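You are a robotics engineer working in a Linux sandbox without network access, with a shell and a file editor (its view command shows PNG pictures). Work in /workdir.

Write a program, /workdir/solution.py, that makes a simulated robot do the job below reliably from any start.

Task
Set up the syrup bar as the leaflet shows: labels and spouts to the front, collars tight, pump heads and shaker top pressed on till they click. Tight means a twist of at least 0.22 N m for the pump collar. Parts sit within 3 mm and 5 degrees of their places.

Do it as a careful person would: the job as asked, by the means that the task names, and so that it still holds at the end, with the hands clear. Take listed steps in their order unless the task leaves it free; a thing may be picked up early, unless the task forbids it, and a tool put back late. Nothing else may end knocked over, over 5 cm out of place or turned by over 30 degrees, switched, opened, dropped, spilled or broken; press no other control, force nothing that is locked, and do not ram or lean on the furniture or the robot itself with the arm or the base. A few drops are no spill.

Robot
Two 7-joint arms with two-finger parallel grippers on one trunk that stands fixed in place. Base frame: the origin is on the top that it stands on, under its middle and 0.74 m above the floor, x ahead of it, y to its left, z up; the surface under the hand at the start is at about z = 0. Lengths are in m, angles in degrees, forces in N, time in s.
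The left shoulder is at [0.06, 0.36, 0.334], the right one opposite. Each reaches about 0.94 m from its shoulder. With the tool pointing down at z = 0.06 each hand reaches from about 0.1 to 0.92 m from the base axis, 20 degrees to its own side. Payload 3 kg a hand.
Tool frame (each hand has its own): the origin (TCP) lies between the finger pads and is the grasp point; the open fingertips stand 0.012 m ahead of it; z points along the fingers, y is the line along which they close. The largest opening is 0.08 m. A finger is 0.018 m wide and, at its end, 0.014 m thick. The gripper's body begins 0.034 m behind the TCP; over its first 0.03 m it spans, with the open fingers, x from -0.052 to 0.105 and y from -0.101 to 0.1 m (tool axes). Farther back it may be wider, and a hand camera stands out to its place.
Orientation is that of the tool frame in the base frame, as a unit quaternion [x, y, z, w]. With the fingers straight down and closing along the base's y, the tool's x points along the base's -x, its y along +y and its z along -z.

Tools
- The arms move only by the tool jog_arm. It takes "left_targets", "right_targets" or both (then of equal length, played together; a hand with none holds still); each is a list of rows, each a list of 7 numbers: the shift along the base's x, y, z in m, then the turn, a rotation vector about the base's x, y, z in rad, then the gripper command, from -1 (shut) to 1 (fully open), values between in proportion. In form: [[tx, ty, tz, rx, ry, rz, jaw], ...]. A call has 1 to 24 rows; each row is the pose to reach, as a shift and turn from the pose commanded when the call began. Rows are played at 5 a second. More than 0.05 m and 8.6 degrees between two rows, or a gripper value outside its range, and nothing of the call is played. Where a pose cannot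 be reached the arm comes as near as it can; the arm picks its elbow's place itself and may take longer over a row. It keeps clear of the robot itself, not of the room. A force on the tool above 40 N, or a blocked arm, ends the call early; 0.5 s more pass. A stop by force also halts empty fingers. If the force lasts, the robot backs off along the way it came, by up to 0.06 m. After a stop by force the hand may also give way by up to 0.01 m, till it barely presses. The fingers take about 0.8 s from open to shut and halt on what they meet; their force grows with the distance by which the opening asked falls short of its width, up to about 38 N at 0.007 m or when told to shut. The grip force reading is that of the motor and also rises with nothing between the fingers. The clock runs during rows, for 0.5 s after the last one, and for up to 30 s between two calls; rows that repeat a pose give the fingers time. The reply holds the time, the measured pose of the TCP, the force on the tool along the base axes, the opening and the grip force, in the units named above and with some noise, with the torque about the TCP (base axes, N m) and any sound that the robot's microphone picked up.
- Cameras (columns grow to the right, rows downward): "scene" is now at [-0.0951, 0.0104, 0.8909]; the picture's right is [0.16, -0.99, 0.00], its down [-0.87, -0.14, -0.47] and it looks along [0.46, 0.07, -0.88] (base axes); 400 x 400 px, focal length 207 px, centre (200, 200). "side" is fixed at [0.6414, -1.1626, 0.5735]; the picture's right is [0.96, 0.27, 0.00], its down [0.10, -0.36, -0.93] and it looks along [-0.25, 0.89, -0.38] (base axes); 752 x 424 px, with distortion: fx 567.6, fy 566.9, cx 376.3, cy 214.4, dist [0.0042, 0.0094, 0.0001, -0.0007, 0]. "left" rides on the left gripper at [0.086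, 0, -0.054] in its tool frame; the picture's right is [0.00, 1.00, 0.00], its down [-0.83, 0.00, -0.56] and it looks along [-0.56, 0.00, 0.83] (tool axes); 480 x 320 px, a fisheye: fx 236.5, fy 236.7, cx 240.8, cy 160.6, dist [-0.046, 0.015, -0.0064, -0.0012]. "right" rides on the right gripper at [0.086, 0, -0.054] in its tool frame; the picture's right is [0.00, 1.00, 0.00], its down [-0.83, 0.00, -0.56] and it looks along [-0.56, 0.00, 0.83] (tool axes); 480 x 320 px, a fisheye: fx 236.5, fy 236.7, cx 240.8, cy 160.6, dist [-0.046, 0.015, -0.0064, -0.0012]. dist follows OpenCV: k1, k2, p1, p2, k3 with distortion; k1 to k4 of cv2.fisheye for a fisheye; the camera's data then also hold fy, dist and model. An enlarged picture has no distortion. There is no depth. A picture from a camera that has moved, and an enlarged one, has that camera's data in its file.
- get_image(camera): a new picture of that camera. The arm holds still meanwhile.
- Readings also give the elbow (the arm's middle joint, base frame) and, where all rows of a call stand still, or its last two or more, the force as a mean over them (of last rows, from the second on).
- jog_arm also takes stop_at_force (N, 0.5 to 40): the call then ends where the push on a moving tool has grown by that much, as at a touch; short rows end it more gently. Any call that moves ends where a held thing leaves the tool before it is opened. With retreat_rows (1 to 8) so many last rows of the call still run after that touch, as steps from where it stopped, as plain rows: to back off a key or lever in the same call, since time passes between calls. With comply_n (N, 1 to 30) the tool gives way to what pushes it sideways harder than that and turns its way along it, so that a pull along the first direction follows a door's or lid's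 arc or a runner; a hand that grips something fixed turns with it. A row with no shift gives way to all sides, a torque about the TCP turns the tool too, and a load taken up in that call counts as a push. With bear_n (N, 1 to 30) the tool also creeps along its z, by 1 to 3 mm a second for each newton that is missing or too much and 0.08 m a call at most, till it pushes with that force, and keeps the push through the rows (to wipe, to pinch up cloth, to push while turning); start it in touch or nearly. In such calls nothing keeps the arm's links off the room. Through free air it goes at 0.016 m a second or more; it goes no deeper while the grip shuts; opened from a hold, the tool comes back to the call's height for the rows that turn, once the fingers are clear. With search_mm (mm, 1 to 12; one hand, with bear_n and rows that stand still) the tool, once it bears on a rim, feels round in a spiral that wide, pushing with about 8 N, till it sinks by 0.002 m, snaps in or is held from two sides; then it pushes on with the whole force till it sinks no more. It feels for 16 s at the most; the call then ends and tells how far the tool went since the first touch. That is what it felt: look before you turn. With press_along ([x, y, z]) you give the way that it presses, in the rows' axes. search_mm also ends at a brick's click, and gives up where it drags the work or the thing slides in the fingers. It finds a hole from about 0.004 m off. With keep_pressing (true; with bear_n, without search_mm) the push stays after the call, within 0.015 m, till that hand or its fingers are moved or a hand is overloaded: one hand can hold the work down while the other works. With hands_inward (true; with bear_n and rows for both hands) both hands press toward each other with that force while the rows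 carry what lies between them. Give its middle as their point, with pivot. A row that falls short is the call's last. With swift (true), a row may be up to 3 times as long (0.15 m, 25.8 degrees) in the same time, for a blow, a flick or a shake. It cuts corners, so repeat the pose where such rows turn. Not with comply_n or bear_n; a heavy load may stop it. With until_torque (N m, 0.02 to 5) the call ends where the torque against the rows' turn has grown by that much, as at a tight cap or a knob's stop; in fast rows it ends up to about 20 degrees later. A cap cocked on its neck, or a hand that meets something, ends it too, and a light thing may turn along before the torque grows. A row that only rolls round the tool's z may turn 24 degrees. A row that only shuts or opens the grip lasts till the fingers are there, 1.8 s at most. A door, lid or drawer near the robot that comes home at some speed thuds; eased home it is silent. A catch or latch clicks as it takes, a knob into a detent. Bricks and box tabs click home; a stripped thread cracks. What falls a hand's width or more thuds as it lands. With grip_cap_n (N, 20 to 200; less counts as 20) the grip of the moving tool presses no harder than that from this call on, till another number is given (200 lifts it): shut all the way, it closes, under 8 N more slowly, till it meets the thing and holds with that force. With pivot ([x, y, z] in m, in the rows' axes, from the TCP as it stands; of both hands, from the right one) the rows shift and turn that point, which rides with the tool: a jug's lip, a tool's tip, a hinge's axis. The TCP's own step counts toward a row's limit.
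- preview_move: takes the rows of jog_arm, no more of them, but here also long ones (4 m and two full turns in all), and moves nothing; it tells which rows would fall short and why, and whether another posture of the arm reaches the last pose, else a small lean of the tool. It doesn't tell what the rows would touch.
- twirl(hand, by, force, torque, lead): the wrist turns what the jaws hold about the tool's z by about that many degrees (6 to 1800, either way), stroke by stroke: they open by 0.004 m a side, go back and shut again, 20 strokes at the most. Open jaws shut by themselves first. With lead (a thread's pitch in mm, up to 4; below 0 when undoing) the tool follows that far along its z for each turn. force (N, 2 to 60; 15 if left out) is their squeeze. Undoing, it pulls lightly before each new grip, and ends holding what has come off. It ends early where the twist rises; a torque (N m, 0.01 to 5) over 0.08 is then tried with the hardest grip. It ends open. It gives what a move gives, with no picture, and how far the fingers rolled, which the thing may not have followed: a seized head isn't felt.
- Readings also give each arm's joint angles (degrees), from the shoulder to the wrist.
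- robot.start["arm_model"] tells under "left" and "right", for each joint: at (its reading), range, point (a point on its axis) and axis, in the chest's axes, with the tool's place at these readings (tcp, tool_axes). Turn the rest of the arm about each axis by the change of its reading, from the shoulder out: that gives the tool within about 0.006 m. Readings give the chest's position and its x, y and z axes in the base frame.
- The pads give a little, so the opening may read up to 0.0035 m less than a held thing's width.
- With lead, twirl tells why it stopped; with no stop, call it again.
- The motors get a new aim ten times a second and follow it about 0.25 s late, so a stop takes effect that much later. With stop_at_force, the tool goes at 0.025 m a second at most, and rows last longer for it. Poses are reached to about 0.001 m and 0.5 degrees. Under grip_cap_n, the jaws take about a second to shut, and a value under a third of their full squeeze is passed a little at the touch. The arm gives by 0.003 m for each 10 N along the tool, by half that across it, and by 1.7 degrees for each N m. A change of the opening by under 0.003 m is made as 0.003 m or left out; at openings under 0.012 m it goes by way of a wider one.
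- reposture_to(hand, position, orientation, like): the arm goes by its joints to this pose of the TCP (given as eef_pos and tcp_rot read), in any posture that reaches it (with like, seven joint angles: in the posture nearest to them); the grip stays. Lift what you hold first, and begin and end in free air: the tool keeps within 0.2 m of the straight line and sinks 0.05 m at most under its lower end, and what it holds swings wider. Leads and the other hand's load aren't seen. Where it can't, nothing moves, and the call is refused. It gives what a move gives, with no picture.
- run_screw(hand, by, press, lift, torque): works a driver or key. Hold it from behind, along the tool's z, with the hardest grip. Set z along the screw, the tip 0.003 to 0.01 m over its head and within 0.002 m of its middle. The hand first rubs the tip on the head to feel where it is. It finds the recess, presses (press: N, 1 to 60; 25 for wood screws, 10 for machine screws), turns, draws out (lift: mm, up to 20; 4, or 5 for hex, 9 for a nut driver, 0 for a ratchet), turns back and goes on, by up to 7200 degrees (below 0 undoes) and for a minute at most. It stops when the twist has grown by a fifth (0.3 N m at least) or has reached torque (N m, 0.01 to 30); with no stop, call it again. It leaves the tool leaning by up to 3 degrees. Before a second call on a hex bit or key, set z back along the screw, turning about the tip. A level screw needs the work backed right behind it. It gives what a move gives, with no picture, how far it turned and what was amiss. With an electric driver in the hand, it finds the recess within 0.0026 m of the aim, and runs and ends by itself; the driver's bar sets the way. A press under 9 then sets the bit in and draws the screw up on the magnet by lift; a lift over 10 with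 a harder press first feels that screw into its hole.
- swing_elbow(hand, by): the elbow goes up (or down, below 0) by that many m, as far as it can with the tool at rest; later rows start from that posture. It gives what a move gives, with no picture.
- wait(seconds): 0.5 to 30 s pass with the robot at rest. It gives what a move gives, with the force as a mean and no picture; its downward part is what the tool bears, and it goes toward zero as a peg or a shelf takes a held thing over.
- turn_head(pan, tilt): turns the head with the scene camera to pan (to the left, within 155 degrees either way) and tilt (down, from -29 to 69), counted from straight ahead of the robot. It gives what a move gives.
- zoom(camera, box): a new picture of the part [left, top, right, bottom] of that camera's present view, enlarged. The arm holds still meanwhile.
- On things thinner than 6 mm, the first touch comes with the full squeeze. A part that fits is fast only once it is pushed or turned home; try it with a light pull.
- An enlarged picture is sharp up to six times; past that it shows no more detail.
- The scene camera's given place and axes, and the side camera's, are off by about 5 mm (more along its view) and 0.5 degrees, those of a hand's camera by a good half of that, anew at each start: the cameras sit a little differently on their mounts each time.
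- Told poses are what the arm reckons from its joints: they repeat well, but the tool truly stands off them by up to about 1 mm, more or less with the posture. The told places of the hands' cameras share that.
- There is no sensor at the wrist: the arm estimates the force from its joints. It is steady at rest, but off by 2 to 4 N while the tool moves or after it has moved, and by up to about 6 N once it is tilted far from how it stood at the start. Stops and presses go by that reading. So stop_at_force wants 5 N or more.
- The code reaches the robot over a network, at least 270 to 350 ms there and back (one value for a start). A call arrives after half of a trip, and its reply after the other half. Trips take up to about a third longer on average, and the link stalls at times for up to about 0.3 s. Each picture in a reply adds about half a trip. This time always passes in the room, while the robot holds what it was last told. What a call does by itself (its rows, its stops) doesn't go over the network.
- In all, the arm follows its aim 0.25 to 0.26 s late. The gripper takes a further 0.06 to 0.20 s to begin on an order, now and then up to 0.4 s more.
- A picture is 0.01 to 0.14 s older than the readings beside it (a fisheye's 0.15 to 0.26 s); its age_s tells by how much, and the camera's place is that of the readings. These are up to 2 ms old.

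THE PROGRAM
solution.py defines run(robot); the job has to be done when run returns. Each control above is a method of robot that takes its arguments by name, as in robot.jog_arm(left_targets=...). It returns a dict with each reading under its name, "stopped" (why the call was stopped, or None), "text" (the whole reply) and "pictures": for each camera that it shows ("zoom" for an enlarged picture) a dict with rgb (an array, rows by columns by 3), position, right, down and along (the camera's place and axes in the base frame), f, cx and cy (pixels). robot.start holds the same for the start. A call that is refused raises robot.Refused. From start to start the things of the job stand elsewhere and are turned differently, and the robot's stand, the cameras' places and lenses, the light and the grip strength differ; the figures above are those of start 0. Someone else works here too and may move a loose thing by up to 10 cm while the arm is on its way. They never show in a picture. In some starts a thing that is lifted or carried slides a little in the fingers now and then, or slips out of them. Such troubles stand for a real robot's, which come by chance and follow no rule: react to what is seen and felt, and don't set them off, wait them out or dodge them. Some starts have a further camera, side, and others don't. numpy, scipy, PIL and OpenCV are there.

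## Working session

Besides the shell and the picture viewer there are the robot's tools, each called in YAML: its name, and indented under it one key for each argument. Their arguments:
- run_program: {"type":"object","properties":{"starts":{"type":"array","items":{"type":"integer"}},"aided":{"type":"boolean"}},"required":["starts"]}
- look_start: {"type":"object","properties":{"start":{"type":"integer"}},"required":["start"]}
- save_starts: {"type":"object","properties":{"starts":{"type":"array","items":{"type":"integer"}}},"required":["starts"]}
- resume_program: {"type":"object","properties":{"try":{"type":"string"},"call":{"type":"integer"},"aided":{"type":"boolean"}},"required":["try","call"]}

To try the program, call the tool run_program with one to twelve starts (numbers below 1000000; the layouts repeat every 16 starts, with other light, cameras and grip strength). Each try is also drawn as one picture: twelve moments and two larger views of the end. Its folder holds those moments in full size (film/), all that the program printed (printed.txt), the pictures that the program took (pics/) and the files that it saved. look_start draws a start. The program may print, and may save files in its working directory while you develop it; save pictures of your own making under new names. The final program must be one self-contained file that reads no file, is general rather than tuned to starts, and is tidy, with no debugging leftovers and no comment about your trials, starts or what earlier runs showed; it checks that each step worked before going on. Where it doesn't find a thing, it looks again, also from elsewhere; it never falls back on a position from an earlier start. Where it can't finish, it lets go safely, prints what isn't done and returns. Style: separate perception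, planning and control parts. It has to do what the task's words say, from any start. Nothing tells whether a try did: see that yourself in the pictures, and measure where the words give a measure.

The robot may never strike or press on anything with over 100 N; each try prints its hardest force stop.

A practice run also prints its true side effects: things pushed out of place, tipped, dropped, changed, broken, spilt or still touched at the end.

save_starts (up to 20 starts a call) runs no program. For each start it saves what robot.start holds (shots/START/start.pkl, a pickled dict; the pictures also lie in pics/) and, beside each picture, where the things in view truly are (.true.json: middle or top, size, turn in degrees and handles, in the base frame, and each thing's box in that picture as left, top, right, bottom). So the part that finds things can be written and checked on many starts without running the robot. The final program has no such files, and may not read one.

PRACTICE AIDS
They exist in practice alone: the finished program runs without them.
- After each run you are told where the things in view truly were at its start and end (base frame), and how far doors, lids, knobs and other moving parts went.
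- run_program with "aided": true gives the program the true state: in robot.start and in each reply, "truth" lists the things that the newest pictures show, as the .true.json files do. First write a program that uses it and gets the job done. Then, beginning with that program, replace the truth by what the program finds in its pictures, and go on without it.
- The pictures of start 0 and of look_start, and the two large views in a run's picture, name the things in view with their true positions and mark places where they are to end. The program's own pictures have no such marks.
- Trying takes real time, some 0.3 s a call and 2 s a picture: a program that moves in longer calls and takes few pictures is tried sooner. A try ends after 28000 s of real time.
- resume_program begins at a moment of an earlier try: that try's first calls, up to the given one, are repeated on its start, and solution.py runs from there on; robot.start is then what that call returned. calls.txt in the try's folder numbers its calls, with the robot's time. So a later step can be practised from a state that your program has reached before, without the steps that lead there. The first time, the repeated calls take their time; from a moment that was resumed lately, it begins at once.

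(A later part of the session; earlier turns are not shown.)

```bash
cd /workdir; cat dev/p5_scout.py
```

```text
# ======================================================================================================
# Control, part 2: getting about, and looking for things
# ======================================================================================================

INVENTORY = {STAND: 1, RACK: 1, **{flask: 1 for flask in FLASKS}, SHAKER: 1, TROUGH: 1, COLLAR: 4, HEAD: 4, TOP: 1}
SURE, DOUBTFUL, PRINTED = 0.75, 0.42, 0.22


class NoWay(Trouble):
    """The arm can't be brought to where it is wanted."""


class Missing(Trouble):
    def __init__(self, thing):
        super().__init__(f"the {thing.shape.name} is not where it was")
        self.thing = thing


class Mover:
    """Takes the hands about the room, with what they carry."""

    def __init__(self, body, planner):
        self.body, self.planner = body, planner
        self.loads = {hand: None for hand in HANDS}

    def space(self, hand):
        other = self.body.posture(OTHER[hand])
        if self.loads[hand]:
            return self.planner.carrying(hand, other, self.loads[hand])
        return self.planner.space(hand, other, opening=self.body.width(hand))

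    def steer(self, hand, goal):
        """Takes the tool by rows along the line that a move of the joints to the goal would give it."""
        start = self.body.posture(hand)
        steps = np.linspace(0, 1, int(np.abs(goal - start).max() / (20 * DEG)) + 2)[:, None]
        poses = self.body.arms[hand].tool(start + steps * (goal - start))
        return self.space(hand).allows(start, poses) and all(self.body.move(hand, T) for T in poses[1:])

    def travel(self, hand, goal):
        """Returns whether the tool got to where the posture has it."""
        for _ in range(4):
            way = [] if self.body.is_at(hand, goal) else self.space(hand).way(self.body.posture(hand), goal)
            if way is None:
                return False
            refused = next((q for q in way if not self.body.reposture(hand, q)), None)
            if refused is None:
                return True
            if not self.steer(hand, refused):
                return False
            if refused is way[-1]:
                return True
        return False

    def park(self, hand):
        if not any(self.travel(hand, posture) for posture in self.planner.parks(hand)):
            raise Trouble(f"there is no way to park the {hand} arm")

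    def park_both(self):
        for hand in sorted(HANDS, key=lambda hand: self.body.tool(hand)[2, 3]):
            self.park(hand)

    def go(self, reaches):
        """Goes to the start of the first of these reaches that there is a way to, and returns it."""
        for reach in reaches[:8]:
            hand = reach.hand
            self.planner.failed.append(reach)
            if self.travel(OTHER[hand], reach.park) and self.travel(hand, reach.posture):
                if self.body.is_at(hand, reach.posture) or reach.space.allows(self.body.posture(hand), reach.path):
                    return self.planner.failed.pop()
        raise NoWay("there is no way to get there")


class Scout:
    """Finds the things, and keeps their poses in the room up to date."""

    def __init__(self, body, room, planner, mover):
        self.body, self.room, self.planner, self.mover = body, room, planner, mover
        self.cameras = Cameras(body, room)
        self.doubts, self.vacant = [], []
        self.ground = lattice(np.arange(0.04, 0.72, 0.03), np.arange(-0.8, 0.82, 0.03), [0.01])
        self.unseen = np.ones(len(self.ground), bool)
        extent = body.arms["left"].balls(np.array([body.posture("left"), PARKS["left"][0]]), ARM_BALLS)[..., 1] + ARM_BALLS[:, 4]
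        room.area[1, 1] = extent.max() + 0.03

    def explore(self):
        """Learns the room and the cameras' mounts, and finds all parts. Returns the stand."""
        body, room = self.body, self.room
        room.unknown_height = 0.27
        self.mover.park_both()
        stand = self.find_stand()
        room.unknown_height = 0.17
        for hand in HANDS:
            self.calibrate_hand(hand, stand)
        self.mover.park_both()
        picture = self.cameras.overview()
        picture.blockers = body.shadow("scene")
        seen = locate(STAND, stand.pose, picture, 0.025, 1 * DEG, UNCALIBRATED)
        self.cameras.mounts["scene"] = calibrate(STAND, [picture], [seen.pose], known=stand.pose)[1]
        room.things = [stand]
        self.find_furniture(picture)
        picture.blockers += room.blockers()
        self.take_stock(picture, room.area)
        self.search(INVENTORY)
        room.unknown_height = 0.0
        return stand

    def find_furniture(self, picture):
        self.room.area = table_edges(picture, table_colour(picture, np.array([[0.1, 0.5], [-0.45, 0.4]])))
        self.room.things.append(Thing(LEAFLET, spot_leaflet(picture, self.room.area).pose))

    def find_stand(self):
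        for pan, tilt in ((0, 62), (15, 56), (-15, 56)):
            self.body.call("turn_head", pan=pan, tilt=tilt)
            picture, self.room.things = self.cameras.overview(), []
            self.find_furniture(picture)
            for score, T in spot(STAND, picture, self.room.area, 1, self.room.bulk(), UNCALIBRATED):
                if score > DOUBTFUL:
                    return self.room.add(STAND, upright(*T[:2, 3], 0, yaw_of(T)))
        raise Trouble("the stand is not to be seen")

    def calibrate_hand(self, hand, stand):
        """Learns a hand camera's mount from two opposite views of the stand, between which only the wrist turns."""
        above, axis = stand.pose[:3, 3] + 0.2 * UP, yaw_of(stand.pose)
        paths = [[tool_pose(above, first + way * angle) for angle in (0, np.pi / 2, np.pi)]
                 for first in axis + np.radians([0, 180, 20, 160, 200, 340]) for way in (1, -1)]
        path = self.mover.go(self.planner.reaches(hand, paths)).path
        pictures, fits = [], []
        for turns in ([], path[1:]):
            for T in turns:
                self.body.glide(hand, T)
            pictures.append(self.cameras.closeup(hand, apply(self.body.tool(hand), [[-0.06, 0, 0.18]]), 0.125, [stand]))
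            guesses = [stand.pose] if fits or hand != HANDS[0] else [stand.pose, stand.pose @ upright(0, 0, 0, np.pi)]
            fits.append(max((locate(STAND, T, pictures[-1], 0.024, 1.5 * DEG, UNCALIBRATED) for T in guesses), key=lambda fit: fit.support))
            stand.pose = upright(*fits[-1].pose[:2, 3], 0, yaw_of(fits[-1].pose))
        stand.pose, self.cameras.mounts[hand] = calibrate(STAND, pictures, [fit.pose for fit in fits])

    def lacking(self, shape):
        return INVENTORY[shape] - len(self.room.all(shape))

    def misses(self, shape, T):
        """How often a close look has failed to show such a thing at this place."""
        return sum(shape is other and apart(T, place) < 0.01 for other, place in self.vacant)

    def is_ruled_out(self, shape, T, picture):
        """A sighting from afar does not count where a close look has shown that no such thing is there."""
        return picture.camera == "scene" and self.misses(shape, T) > 0

    def take_stock(self, picture, area):
        """Adds the things that are still lacking and that the picture shows in and about the area."""
        around = np.clip(area + [-0.06, 0.06], *self.room.area.T[..., None])
        for shape in filter(self.lacking, INVENTORY):
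            for score, T in spot(shape, picture, around, self.lacking(shape), self.room.bulk())[:self.lacking(shape) + 1]:
                if not self.room.has_room_for(shape, T) or self.is_ruled_out(shape, T, picture):
                    continue
                if score > SURE and self.lacking(shape):
                    self.room.add(shape, upright(*T[:2, 3], 0, yaw_of(T))).signs = label_signs(T, picture) if shape in FLASKS else {}
                    picture.blockers += moved(shape.opaque, T)
                elif score > DOUBTFUL and (picture.camera == "scene" or apart(T, upright(*area.mean(1))) > 0.07):
                    self.doubts.append((score, shape, T))
        inside = ((self.ground[:, :2] > area[:, 0]) & (self.ground[:, :2] < area[:, 1])).all(1)
        self.unseen &= ~(inside & picture.shows(picture.project(self.ground), 20) & ~hidden(self.ground, picture.eye, picture.blockers, -0.012))

    def lookout(self):
        """The next point worth a close look: a doubtful sighting, else the middle of the largest patch not yet seen."""
        self.doubts = sorted((doubt for doubt in self.doubts if self.lacking(doubt[1])), key=lambda doubt: doubt[0])
        if self.doubts:
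            return self.doubts.pop()[2][:3, 3] + 0.02 * UP
        left = self.room.area[1, 1]
        bases = [cylinder(0.085, (0, 0.3), *arm.base[:2, 3]) for arm in self.body.arms.values()] + HEAD_POST[:1]
        points = self.ground[self.unseen & (np.abs(self.ground[:, 1] - left + 0.65) < 0.6) & (distances(self.room.bulk() + bases, self.ground).min(1) > 0.015)]
        if not len(points):
            return None
        worth = np.exp(-(np.linalg.norm(points[:, :2] - (0.25, left - 0.65), axis=1) / 0.45) ** 2)
        return points[((np.linalg.norm(points[:, None] - points, axis=-1) < 0.09) @ worth).argmax()]

    def search(self, shapes, looks=18):
        """Looks about with the hand cameras till none of these shapes is lacking, or nothing is left to look at."""
        for _ in range(looks):
            point = self.lookout() if any(map(self.lacking, shapes)) else None
            if point is None:
                return
            self.unseen &= np.linalg.norm(self.ground - point, axis=1) > 0.035
            with suppress(NoWay):
                self.look_round(self.mover.go(self.planner.views(point, SPINS, 0.3)).hand, point)

    def find(self, shape):
        """Looks for a lacking thing: first round the place where it was lost, then all over the table."""
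        room = self.room
        solids = shape.bulk + [solid for thing in room.lost for solid in moved(thing.shape.bulk, thing.pose)]
        room.unknown_height = max(solid.frame[2, 3] + solid.half[2] for solid in solids) + 0.01
        for thing in room.lost:
            self.doubts.append((1.0, thing.shape, thing.pose))
            self.unseen |= np.linalg.norm(self.ground[:, :2] - thing.pose[:2, 3], axis=1) < 0.13
        try:
            self.search([shape], 2)
            for _ in range(2):
                if self.lacking(shape):
                    self.mover.park_both()
                    self.take_stock(self.cameras.overview(), room.area)
                    self.search([shape], 10)
                    self.unseen |= bool(self.lacking(shape))
        finally:
            room.unknown_height = 0.0
        if self.lacking(shape):
            raise Trouble(f"a {shape.name} is not to be found")

    def look_round(self, hand, point, reach=0.12):
        area = np.column_stack([point[:2] - reach, np.minimum(point[:2] + reach, self.room.area[:, 1])])
        self.take_stock(self.cameras.closeup(hand, point[None], reach + 0.02), area)

    def looks_of(self, thing):
        """The shape that a thing shows: a pump's collar counts as a part of it."""
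        return COLLARED_PUMP if thing.shape is PUMP and len(self.room.pile(thing)) > 1 else thing.shape

    def measure(self, thing, picture, radius, swing):
        """Updates the thing's pose from the picture. One that was found again where it seemed missing may show less clearly."""
        shape = self.looks_of(thing)
        fit = {TROUGH: locate_trough, HEAD: locate_head}.get(shape, partial(locate, shape))(thing.pose, picture, radius, swing)
        least = (0.28 if thing.shape is SHAKER else 0.4) * max(0.6, 0.8 ** self.misses(thing.shape, thing.pose))
        if fit.support < least or len(fit.sure) < 40:
            self.vacant.append((thing.shape, thing.pose))
            raise Missing(thing)
        measured = upright(*fit.pose[:2, 3], thing.pose[2, 3], yaw_of(fit.pose))
        self.room.move(thing, measured)
        if thing.shape in FLASKS:
            for quarter, sign in label_signs(measured, picture).items():
                thing.signs[quarter] = max(sign, thing.signs.get(quarter, 0))

    def inspect(self, hand, thing, radius=0.012, swing=6 * DEG):
        """Measures a thing in a close-up of its own."""
        poses = turned_poses([thing.pose]) if thing.shape is HEAD else [thing.pose]
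        points = np.vstack([apply(T, thing.shape.points) for T in poses])
        self.measure(thing, self.cameras.closeup(hand, points, radius + 0.004, [thing]), radius, swing)

    def inspect_load(self, hand, site=None):
        """Measures how the hand holds its part, and in the same picture where the base of its site stands."""
        tool, load = self.body.tool(hand), self.mover.loads[hand]
        thing = load.thing
        points, shown = apply(tool @ load.held, thing.shape.points), [thing]
        if site:
            base = site.base.thing
            there = apply(base.pose, base.shape.points)
            points = np.vstack([points, there[np.linalg.norm(there - site.pose[:3, 3], axis=1) < (0.06 if base.shape is PUMP else 0.16)]])
            shown += self.room.pile(base) if base.shape is PUMP else [base]
        picture = self.cameras.closeup(hand, points, 0.008, shown)
        fit = locate_in_hand(thing.shape, tool @ load.held, tool, picture, load.jolted)
        if fit.support < 0.25:
            raise Trouble(f"the {thing.shape.name} is not seen in the hand")
        thing.pose, load.held = fit.pose, inverse(tool) @ fit.pose
        if site:
            picture.blockers += moved(thing.shape.bulk + thing.shape.opaque, thing.pose)
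            self.measure(base, picture, 0.005, 1 * DEG if base.shape is STAND else 4 * DEG)

    def look_past_load(self, hand, base):
        """Shifts the hand, where that is needed for its camera to see the base past the part that it holds."""
        tool, load = self.body.aims[hand], self.mover.loads[hand]
        side, space, lens = tool[:3, 1], self.mover.space(hand), self.cameras.lenses[hand]
        riding = self.body.hand_shadow(hand) + moved(load.thing.shape.opaque, tool @ load.held)
        shifts = [0 * side, 0.018 * side, -0.018 * side] + [distance * np.cross(side, UP) for distance in (0.02, 0.04, 0.06)]
        counts = np.zeros(len(shifts))
        for k, shift in enumerate(shifts):
            if k == 0 or space.allows(self.body.posture(hand), [shifted(tool, shift / 2), shifted(tool, shift)]):
                lens.pose = shifted(tool, shift) @ CAMERA_ON_TOOL
                lens.blockers = moved(riding, pose(shift)) + self.room.blockers([load.thing] + self.room.pile(base))
                counts[k] = len(Outline(self.looks_of(base), base.pose, lens).points)
        choice = np.argmax(counts >= 0.75 * counts.max())
        if choice:
            self.body.glide(hand, shifted(tool, shifts[choice]))

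    def look_at(self, thing, hands=HANDS):
        """Measures a thing from a view of its own: the trough from its side, where both its ends show."""
        headings = yaw_of(thing.pose) + np.radians([90, -90, 70, 110, -70, -110]) if thing.shape is TROUGH else SPINS
        point = apply(thing.pose, thing.shape.lid * UP)
        self.inspect(self.mover.go(self.planner.views(point, headings, 0.24, hands, [thing])).hand, thing, 0.022)

    def read_label(self, flask, by_sight=False):
        """Looks at a flask till the face with its label is known, and makes that face its front. Unless the label has to
        be known `by_sight`, three blank faces tell where it is."""
        for _ in range(4):
            unseen = [quarter for quarter in range(4) if quarter not in flask.signs]
            printed = [quarter for quarter, sign in flask.signs.items() if sign > PRINTED]
            if printed or len(unseen) == 1 and not by_sight:
                front = max(printed, key=flask.signs.get) if printed else unseen[0]
                flask.pose = flask.pose @ upright(0, 0, 0, front * np.pi / 2)
                flask.signs = {(quarter - front) % 4: sign for quarter, sign in flask.signs.items()}
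                return
            if not unseen:
                flask.signs = {}
                continue
            toward = [yaw_of(flask.pose) + (quarter + 1) * np.pi / 2 for quarter in unseen]
            point, views = flask.pose[:3, 3] + 0.06 * UP, []
            for wanted in (2, 1):
                headings = [h for h in yaw_of(flask.pose) + np.arange(8) * np.pi / 4 if (np.cos(h - np.array(toward)) > 0.5).sum() >= wanted]
                views += [replace(view, cost=view.cost - 2 * wanted) for view in self.planner.views(point, headings, 0.25, HANDS, [flask], (10 * DEG, 0.0, 25 * DEG))]
            self.inspect(self.mover.go(cheapest_first(views)).hand, flask)
        raise Trouble(f"the label of the {flask.shape.name} is not to be seen")
```

```bash
cd /workdir; cat dev/p6_job.py
```

```text
# ======================================================================================================
# Control, part 3: handling the parts
# ======================================================================================================

THREAD_TRAVEL, THREAD_DEGREES, COLLAR_TORQUE = 0.0065, 730, 0.4
PRESSES = (22, 33)


class Hands:
    """The skills. `retreats` holds for each hand the pose in free air that it goes back to when a step fails."""

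    def __init__(self, body, room, planner, mover, scout):
        self.body, self.room, self.planner, self.mover, self.scout = body, room, planner, mover, scout
        self.loads, self.retreats = mover.loads, {}

    def straddle(self, load, picks):
        """Brings the open jaws round the thing. Returns the hand."""
        body, thing, hand, planned = self.body, load.thing, picks[0].hand, load.thing.pose
        if thing.shape is TROUGH:
            self.scout.look_at(thing, [hand])
        reach = self.mover.go(picks)
        body.grip(hand, load.hold.opening)

        def grasp():
            if load.hold.round:
                return shifted(reach.path[1], thing.pose[:3, 3] - planned[:3, 3])
            return thing.pose @ inverse(planned) @ reach.path[1]

        self.scout.inspect(hand, thing)
        self.retreats[hand] = backed(grasp(), STANDOFF)
        self.planner.failed.append(reach)
        body.glide(hand, backed(grasp(), STANDOFF - 0.02))
        body.glide(hand, grasp(), stop_at_force=10)
        self.scout.inspect(hand, thing, 0.003, 2 * DEG)
        body.settle(hand, grasp(), 0.0006)
        if np.linalg.norm(body.tool(hand)[:3, 3] - grasp()[:3, 3]) > 0.003:
            raise Trouble(f"the hand does not get near enough to the {thing.shape.name}")
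        self.planner.failed.pop()
        return hand

    def grasp(self, hand, load):
        thing = load.thing
        held = load.held if any(load.hold.skews) else inverse(self.body.tool(hand)) @ thing.pose
        if thing.shape is TROUGH and held[:3, 0] @ load.held[:3, 0] < 0:
            held = held @ upright(0, 0, 0, np.pi)
        self.body.grip(hand, 0.0)
        if not load.hold.fits(self.body.width(hand)):
            self.body.grip(hand, load.hold.opening)
            raise Trouble(f"the jaws did not close on the {thing.shape.name}")
        jolted = thing.shape is TROUGH or load.hold is not HOLDS[thing.shape]
        self.loads[hand], thing.carrier = replace(load, held=held, source=thing.pose, jolted=jolted), None

    def pick(self, load, picks):
        """Takes the thing and lifts it. Returns the hand."""
        hand = self.straddle(load, picks)
        self.grasp(hand, load)
        self.retreats[hand] = raised(self.body.aims[hand], load.hold.lift)
        self.body.glide(hand, self.retreats[hand], 0.015)
        del self.retreats[hand]
        self.check_hold(hand)
        return hand

    def holds(self, hand):
        return bool(self.loads[hand]) and self.loads[hand].hold.fits(self.body.width(hand))

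    def check_hold(self, hand):
        if not self.holds(hand):
            raise Trouble("the part slipped from the fingers")

    def seating(self, hand, target):
        """The tool pose that puts the held part at the target; a round one may keep its turn."""
        load = self.loads[hand]
        if load.hold.round:
            target = upright(*target[:3, 3], yaw_of(self.body.tool(hand) @ load.held))
        return target @ load.grip

    def carry(self, hand, targets, height):
        """Takes the held part to this height above one of the targets, and returns that one."""
        reach = self.mover.go(self.planner.placings(hand, self.loads[hand], targets, height))
        self.retreats[hand] = reach.path[0]
        self.check_hold(hand)
        return reach.path[1] @ self.loads[hand].held

    def bring(self, hand, site):
        """Brings the held part to just above its site. Returns the tool pose that seats it."""
        self.carry(hand, site.targets, site.looks[0])
        if site.base.shape is not STAND:
            self.scout.look_past_load(hand, site.base.thing)
        for height, lower in zip(site.looks, site.looks[1:] + (site.entry + 0.003,)):
            self.scout.inspect_load(hand, site)
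            seated = self.seating(hand, site.pose)
            self.body.glide(hand, raised(seated, height))
            self.retreats[hand] = raised(seated, site.looks[0])
            self.body.glide(hand, raised(seated, lower), stop_at_force=8)
        self.body.settle(hand, raised(seated, lower), 0.0004, 0.2 * DEG if site.shape is TROUGH else 0.6 * DEG)
        return seated

    def above(self, hand, T):
        return self.body.tool(hand)[2, 3] - T[2, 3]

    def push(self, hand, seated, force):
        self.body.push_down(hand, self.above(hand, seated), force)
        self.check_hold(hand)

    def clicked(self):
        return self.body.heard("snap", "click")

    def lower(self, hand, seated, rest, caught):
        """Lowers the held part into a hole or onto a pin as far as a light push takes it."""
        self.body.sounds.clear()
        self.push(hand, seated, 7)
        if self.above(hand, seated) > rest + 0.0015:
            self.push(hand, seated, 11)
        if self.above(hand, seated) > caught and not self.clicked():
            self.body.feel_for_hole(hand)
        if self.above(hand, seated) > caught and not self.clicked():
            raise Trouble(f"the {self.loads[hand].thing.shape.name} does not go in")

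    def press(self, hand, site, seated):
        """Presses the held part down on its site. Returns whether it clicked."""
        for force in PRESSES:
            if not self.clicked():
                self.push(hand, seated, force)
        if not self.clicked() and self.above(hand, seated) > site.rest / 2:
            raise Trouble(f"the {site.shape.name} does not go home")
        return self.clicked()

    def press_by_fingertips(self, site):
        """Presses once more on the part that sits at the site. Returns whether it clicked."""
        body, lid = self.body, site.pose[:3, 3] + (site.shape.points[:, 2].max() + 0.012) * UP
        paths = [[tool_pose(lid + height * UP, heading) for height in (STANDOFF, 0.0)] for heading in SPINS]
        reach = self.mover.go(cheapest_first(reach for hand in HANDS for reach in self.planner.reaches(hand, paths, 0.0, self.room.pile(site.base.thing))))
        hand, self.retreats[reach.hand] = reach.hand, reach.path[0]
        body.grip(hand, 0.002)
        body.move(hand, raised(reach.path[1], site.entry + 0.003), stop_at_force=8)
        body.sounds.clear()
        for force in PRESSES:
            if not self.clicked():
                body.push_down(hand, self.above(hand, reach.path[1]), force)
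        self.withdraw(hand)
        body.grip(hand, 0.06)
        return self.clicked()

    def screw(self, hand, site):
        """Turns the collar between the open jaws down its thread. Returns whether it became tight. One that jams long
        before the thread's end is turned back and started anew."""
        body, lowest, turned = self.body, site.pose[2, 3] + 0.0205, 0
        for _ in range(5):
            to_go = THREAD_TRAVEL * np.clip(1 - turned / THREAD_DEGREES, 0, 1)
            body.move(hand, raised(body.aims[hand], lowest + to_go + 0.0015 - body.tool(hand)[2, 3]), stop_at_force=8)
            reply = body.twirl(hand, by=900, force=22, torque=COLLAR_TORQUE, lead=float(max(0.2, 400 * (to_go + 0.0015))))
            turned += abs(reply["fingers rolled"])
            if "torque asked for" in (reply["stopped"] or ""):
                if turned > 0.7 * THREAD_DEGREES:
                    return True
                body.twirl(hand, by=-float(turned + 90), force=30, torque=2 * COLLAR_TORQUE, lead=-1000 * THREAD_TRAVEL * 360 / THREAD_DEGREES)
                turned = 0
        return False

    def straighten(self, hand, site):
        """Turns the head between the open jaws on its pump till its spout points to the front."""
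        head = site.thing
        for _ in range(3):
            self.scout.inspect(hand, head, 0.003, 15 * DEG)
            if abs(site.twist(head)) < 2.5 * DEG:
                return
            turned = head.pose @ upright(0, 0, 0, site.twist(head))
            self.body.grip(hand, 0.0)
            self.body.move(hand, turned @ inverse(head.pose) @ self.body.aims[hand])
            self.body.grip(hand, HOLDS[HEAD].opening)
            head.pose = turned

    def let_go(self, hand):
        load = self.loads[hand]
        T = self.body.tool(hand) @ load.held
        self.body.grip(hand, load.hold.opening)
        self.loads[hand], self.retreats[hand] = None, backed(self.body.tool(hand), STANDOFF)
        load.thing.pose = upright(*T[:3, 3], yaw_of(T))

    def withdraw(self, hand):
        self.body.glide(hand, backed(self.body.aims[hand], STANDOFF))
        del self.retreats[hand]

    def put_by(self, hand, spots=()):
        """Sets the held part down at one of these spots, or else at any free one or where it came from."""
        load = self.loads[hand]
        thing, height = load.thing, load.hold.lift
        target = self.carry(hand, turned_poses(spots) or turned_poses(self.planner.free_spots(thing)[:3]) + [load.source], height)
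        self.scout.inspect_load(hand)
        seated = self.seating(hand, upright(*target[:3, 3], yaw_of(target)))
        self.body.glide(hand, raised(seated, height))
        self.body.move(hand, raised(seated, 0.03 if thing.shape is PUMP else 0.012), stop_at_force=8)
        self.lower(hand, seated, 0.02, 0.02)
        self.let_go(hand)
        thing.put_by = True
        thing.pose[2, 3], thing.carrier = target[2, 3], self.room.all(RACK)[0] if thing.shape is PUMP else None
        self.withdraw(hand)

    def recover(self):
        """After a failed step: notes what has fallen, and brings the hands back into free air."""
        for hand in HANDS:
            if self.loads[hand] and not self.holds(hand):
                load, self.loads[hand] = self.loads[hand], None
                thing = load.thing
                thing.pose = upright(*self.body.tool(hand)[:2, 3])
                if thing.shape is PUMP and apart(thing.pose, load.source) < 0.01:
                    thing.pose, thing.carrier = load.source, self.room.all(RACK)[0]
                else:
                    self.room.lose(thing)
            if self.loads[hand]:
                self.loads[hand].jolted = True
            if hand in self.retreats:
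                self.body.move(hand, self.retreats.pop(hand))

    def give_up(self):
        """Sets down what is still held, on a free spot or else on what lies below, and parks the arms."""
        with suppress(Trouble):
            self.recover()
        for hand in filter(self.loads.get, HANDS):
            with suppress(Trouble):
                self.put_by(hand)
            with suppress(Trouble):
                if self.loads[hand]:
                    self.body.move(hand, raised(self.body.aims[hand], -self.body.tool(hand)[2, 3]), stop_at_force=7)
                    self.let_go(hand)
                    self.withdraw(hand)
        with suppress(Trouble):
            self.mover.park_both()


# ======================================================================================================
# Control, part 4: the job
# ======================================================================================================

ATTEMPTS, EASY, ELBOW_ROOM = 10, 8.5, 0.16


class Job:
    def __init__(self, robot):
        self.body, self.room = Body(robot), Room()
        self.planner = Planner(self.body, self.room)
        self.mover = Mover(self.body, self.planner)
        self.scout = Scout(self.body, self.room, self.planner, self.mover)
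        self.hands = Hands(self.body, self.room, self.planner, self.mover, self.scout)
        self.sites = []

    def loose(self, site):
        """The parts that could go to the site, the nearest first."""
        for shape in dict.fromkeys(thing.shape for thing in self.room.lost if thing.shape is not PUMP):
            if self.scout.lacking(shape):
                self.scout.find(shape)
        if all(thing.placed for thing in self.room.all(site.shape)):
            self.scout.find(RACK if site.shape is PUMP else site.shape)
        return sorted((thing for thing in self.room.all(site.shape) if not thing.placed), key=lambda thing: apart(thing.pose, site.pose))

    def fetch(self, site):
        """Picks up a part for the site, by way of a free spot where no one grip serves well. Returns the hand."""
        holds = [HOLDS[site.shape]] + (MAKESHIFTS[TROUGH] if site.shape is TROUGH else [])
        for limit in (EASY, 1.5 * EASY, np.inf, np.inf):
            things = self.loose(site)
            if site.shape in FLASKS:
                self.scout.read_label(things[0])
            for thing in things:
                plan = self.planner.transfer(thing, holds, site.targets, site.looks[0], limit)
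                if plan:
                    return self.hands.pick(*plan)
            fresh = [thing for thing in things if not thing.put_by and thing.shape is not PUMP]
            if not any(self.relay(thing, limit) for thing in fresh) and limit == np.inf and not self.make_way(things[0], site):
                self.relay(things[0], limit)
        raise Trouble(f"the {site.shape.name} is out of reach")

    def relay(self, thing, limit, shunned=()):
        """Takes the thing to a free spot, well away from the solids `shunned`. Returns whether there is a way to do so that
        costs less than `limit`."""
        holds = [HOLDS[thing.shape]] + MAKESHIFTS.get(thing.shape, [])
        spots = [spot for spot in self.planner.free_spots(thing) if not shunned or distances(shunned, spot[:3, 3]).min() > ELBOW_ROOM]
        for spot in spots[:3] if self.planner.within_reach(thing, holds) else ():
            plan = self.planner.transfer(thing, holds, turned_poses([spot]), HOLDS[thing.shape].lift, limit + 1)
            if plan:
                self.hands.put_by(self.hands.pick(replace(plan[0], tries=0), plan[1]), [spot])
                return True
        return False

    def make_way(self, part, site):
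        """Puts by the loose thing that is most in the way of taking the part to its site. Returns whether there was one."""
        wanted = moved(part.shape.bulk, part.pose) + moved(part.shape.bulk, site.pose)
        gaps = {thing: distances(wanted, thing.pose[:3, 3]).min() for thing in self.room.things
                if thing.shape in HOLDS and not thing.carrier and thing is not part}
        near = sorted((thing for thing in gaps if gaps[thing] < ELBOW_ROOM), key=lambda thing: gaps[thing] - thing.shape.points[:, 2].max())
        return any(self.relay(thing, np.inf, wanted) for thing in near)

    def take(self, site):
        """Returns a hand that holds a part for the site."""
        for hand, load in self.hands.loads.items():
            if load and load.tries:
                return hand
            if load:
                self.hands.put_by(hand)
        return self.fetch(site)

    def mount(self, site):
        """Puts a part into the site and makes it fast."""
        hands, hand = self.hands, self.take(site)
        thing = hands.loads[hand].thing
        hands.loads[hand].tries -= 1
        seated = hands.bring(hand, site)
        hands.lower(hand, seated, site.rest, site.caught)
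        site.fast = site.shape in (HEAD, TOP) and hands.press(hand, site, seated)
        hands.let_go(hand)
        thing.pose = upright(*site.pose[:3, 3], yaw_of(thing.pose))
        if site.shape not in (COLLAR, HEAD, TOP):
            hands.withdraw(hand)
            self.check(hand, site, thing)
            site.take(thing)
            site.done = True
            return
        site.take(thing)
        if site.shape is COLLAR:
            site.done = hands.screw(hand, site)
        elif site.shape is HEAD:
            hands.straighten(hand, site)
        hands.withdraw(hand)

    def review(self, site):
        """Looks at a head or a top from above. Presses it again if it has not clicked, and turns a head right."""
        thing, site.done = site.thing, False
        site.fast = site.fast or self.hands.press_by_fingertips(site)
        for _ in range(3):
            self.scout.look_at(thing)
            site.done = site.fast and (site.shape is TOP or abs(site.twist(thing)) < 3.5 * DEG)
            if site.done or not site.fast:
                return
            plan = self.planner.transfer(thing, [HOLDS[HEAD]], site.targets, site.looks[0])
            if not plan:
                raise Trouble("the pump head is out of reach")
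            hand = self.hands.straddle(*plan)
            self.hands.straighten(hand, site)
            self.hands.withdraw(hand)

    def check(self, hand, site, thing):
        """Looks whether a part that has been set in stands right; if not, it stays a loose part."""
        try:
            self.scout.inspect(hand, thing, 0.008)
        except Missing:
            self.scout.look_at(thing)
        if thing.shape in FLASKS:
            self.scout.read_label(thing, by_sight=True)
        turned = thing.shape in FLASKS and abs(site.twist(thing)) > 4.5 * DEG
        if turned or apart(thing.pose, site.pose) > 0.004:
            raise Trouble(f"the {thing.shape.name} does not stand right")

    def miss(self, thing, site):
        """Takes a thing that was not seen for moved, along with its pile. What is on the stand gets a second look
        first, and then a part just set on is taken to have fallen off."""
        if thing.bottom.shape is STAND and self.scout.misses(thing.shape, thing.pose) < 2:
            return
        if thing is site.thing and not site.fast:
            site.vacate()
        for hand in filter(self.hands.loads.get, HANDS):
            self.hands.put_by(hand)
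        self.room.lose(thing.bottom)

    def fill(self, site):
        """Tries till the site has its part, getting over what goes wrong on the way."""
        last = None
        for _ in range(ATTEMPTS):
            try:
                self.hands.recover()
                if isinstance(last, Missing):
                    self.miss(last.thing, site)
                if not site.thing:
                    self.mount(site)
                if site.shape in (HEAD, TOP):
                    self.review(site)
                return
            except Trouble as trouble:
                print(f"{site.name}: {trouble}")
                last = trouble
        raise Trouble(f"the {site.name} could not be fitted")

    def explore(self):
        for _ in range(3):
            try:
                self.sites = leaflet_steps(self.scout.explore())
                return
            except Trouble as trouble:
                print(f"looking round: {trouble}")
        raise Trouble("the table could not be surveyed")


def run(robot):
    job = Job(robot)
    try:
        job.explore()
        for site in job.sites + [site for site in job.sites if site.shape is HEAD]:
            job.fill(site)
        job.mover.park_both()
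    except Trouble as trouble:
        print(f"Stopped: {trouble}.")
        job.hands.give_up()
    undone = [site.name for site in job.sites or leaflet_steps(None) if not site.done]
    print(f"Not done, or not confirmed: {', '.join(undone)}." if undone else "The syrup bar is set up.")
```

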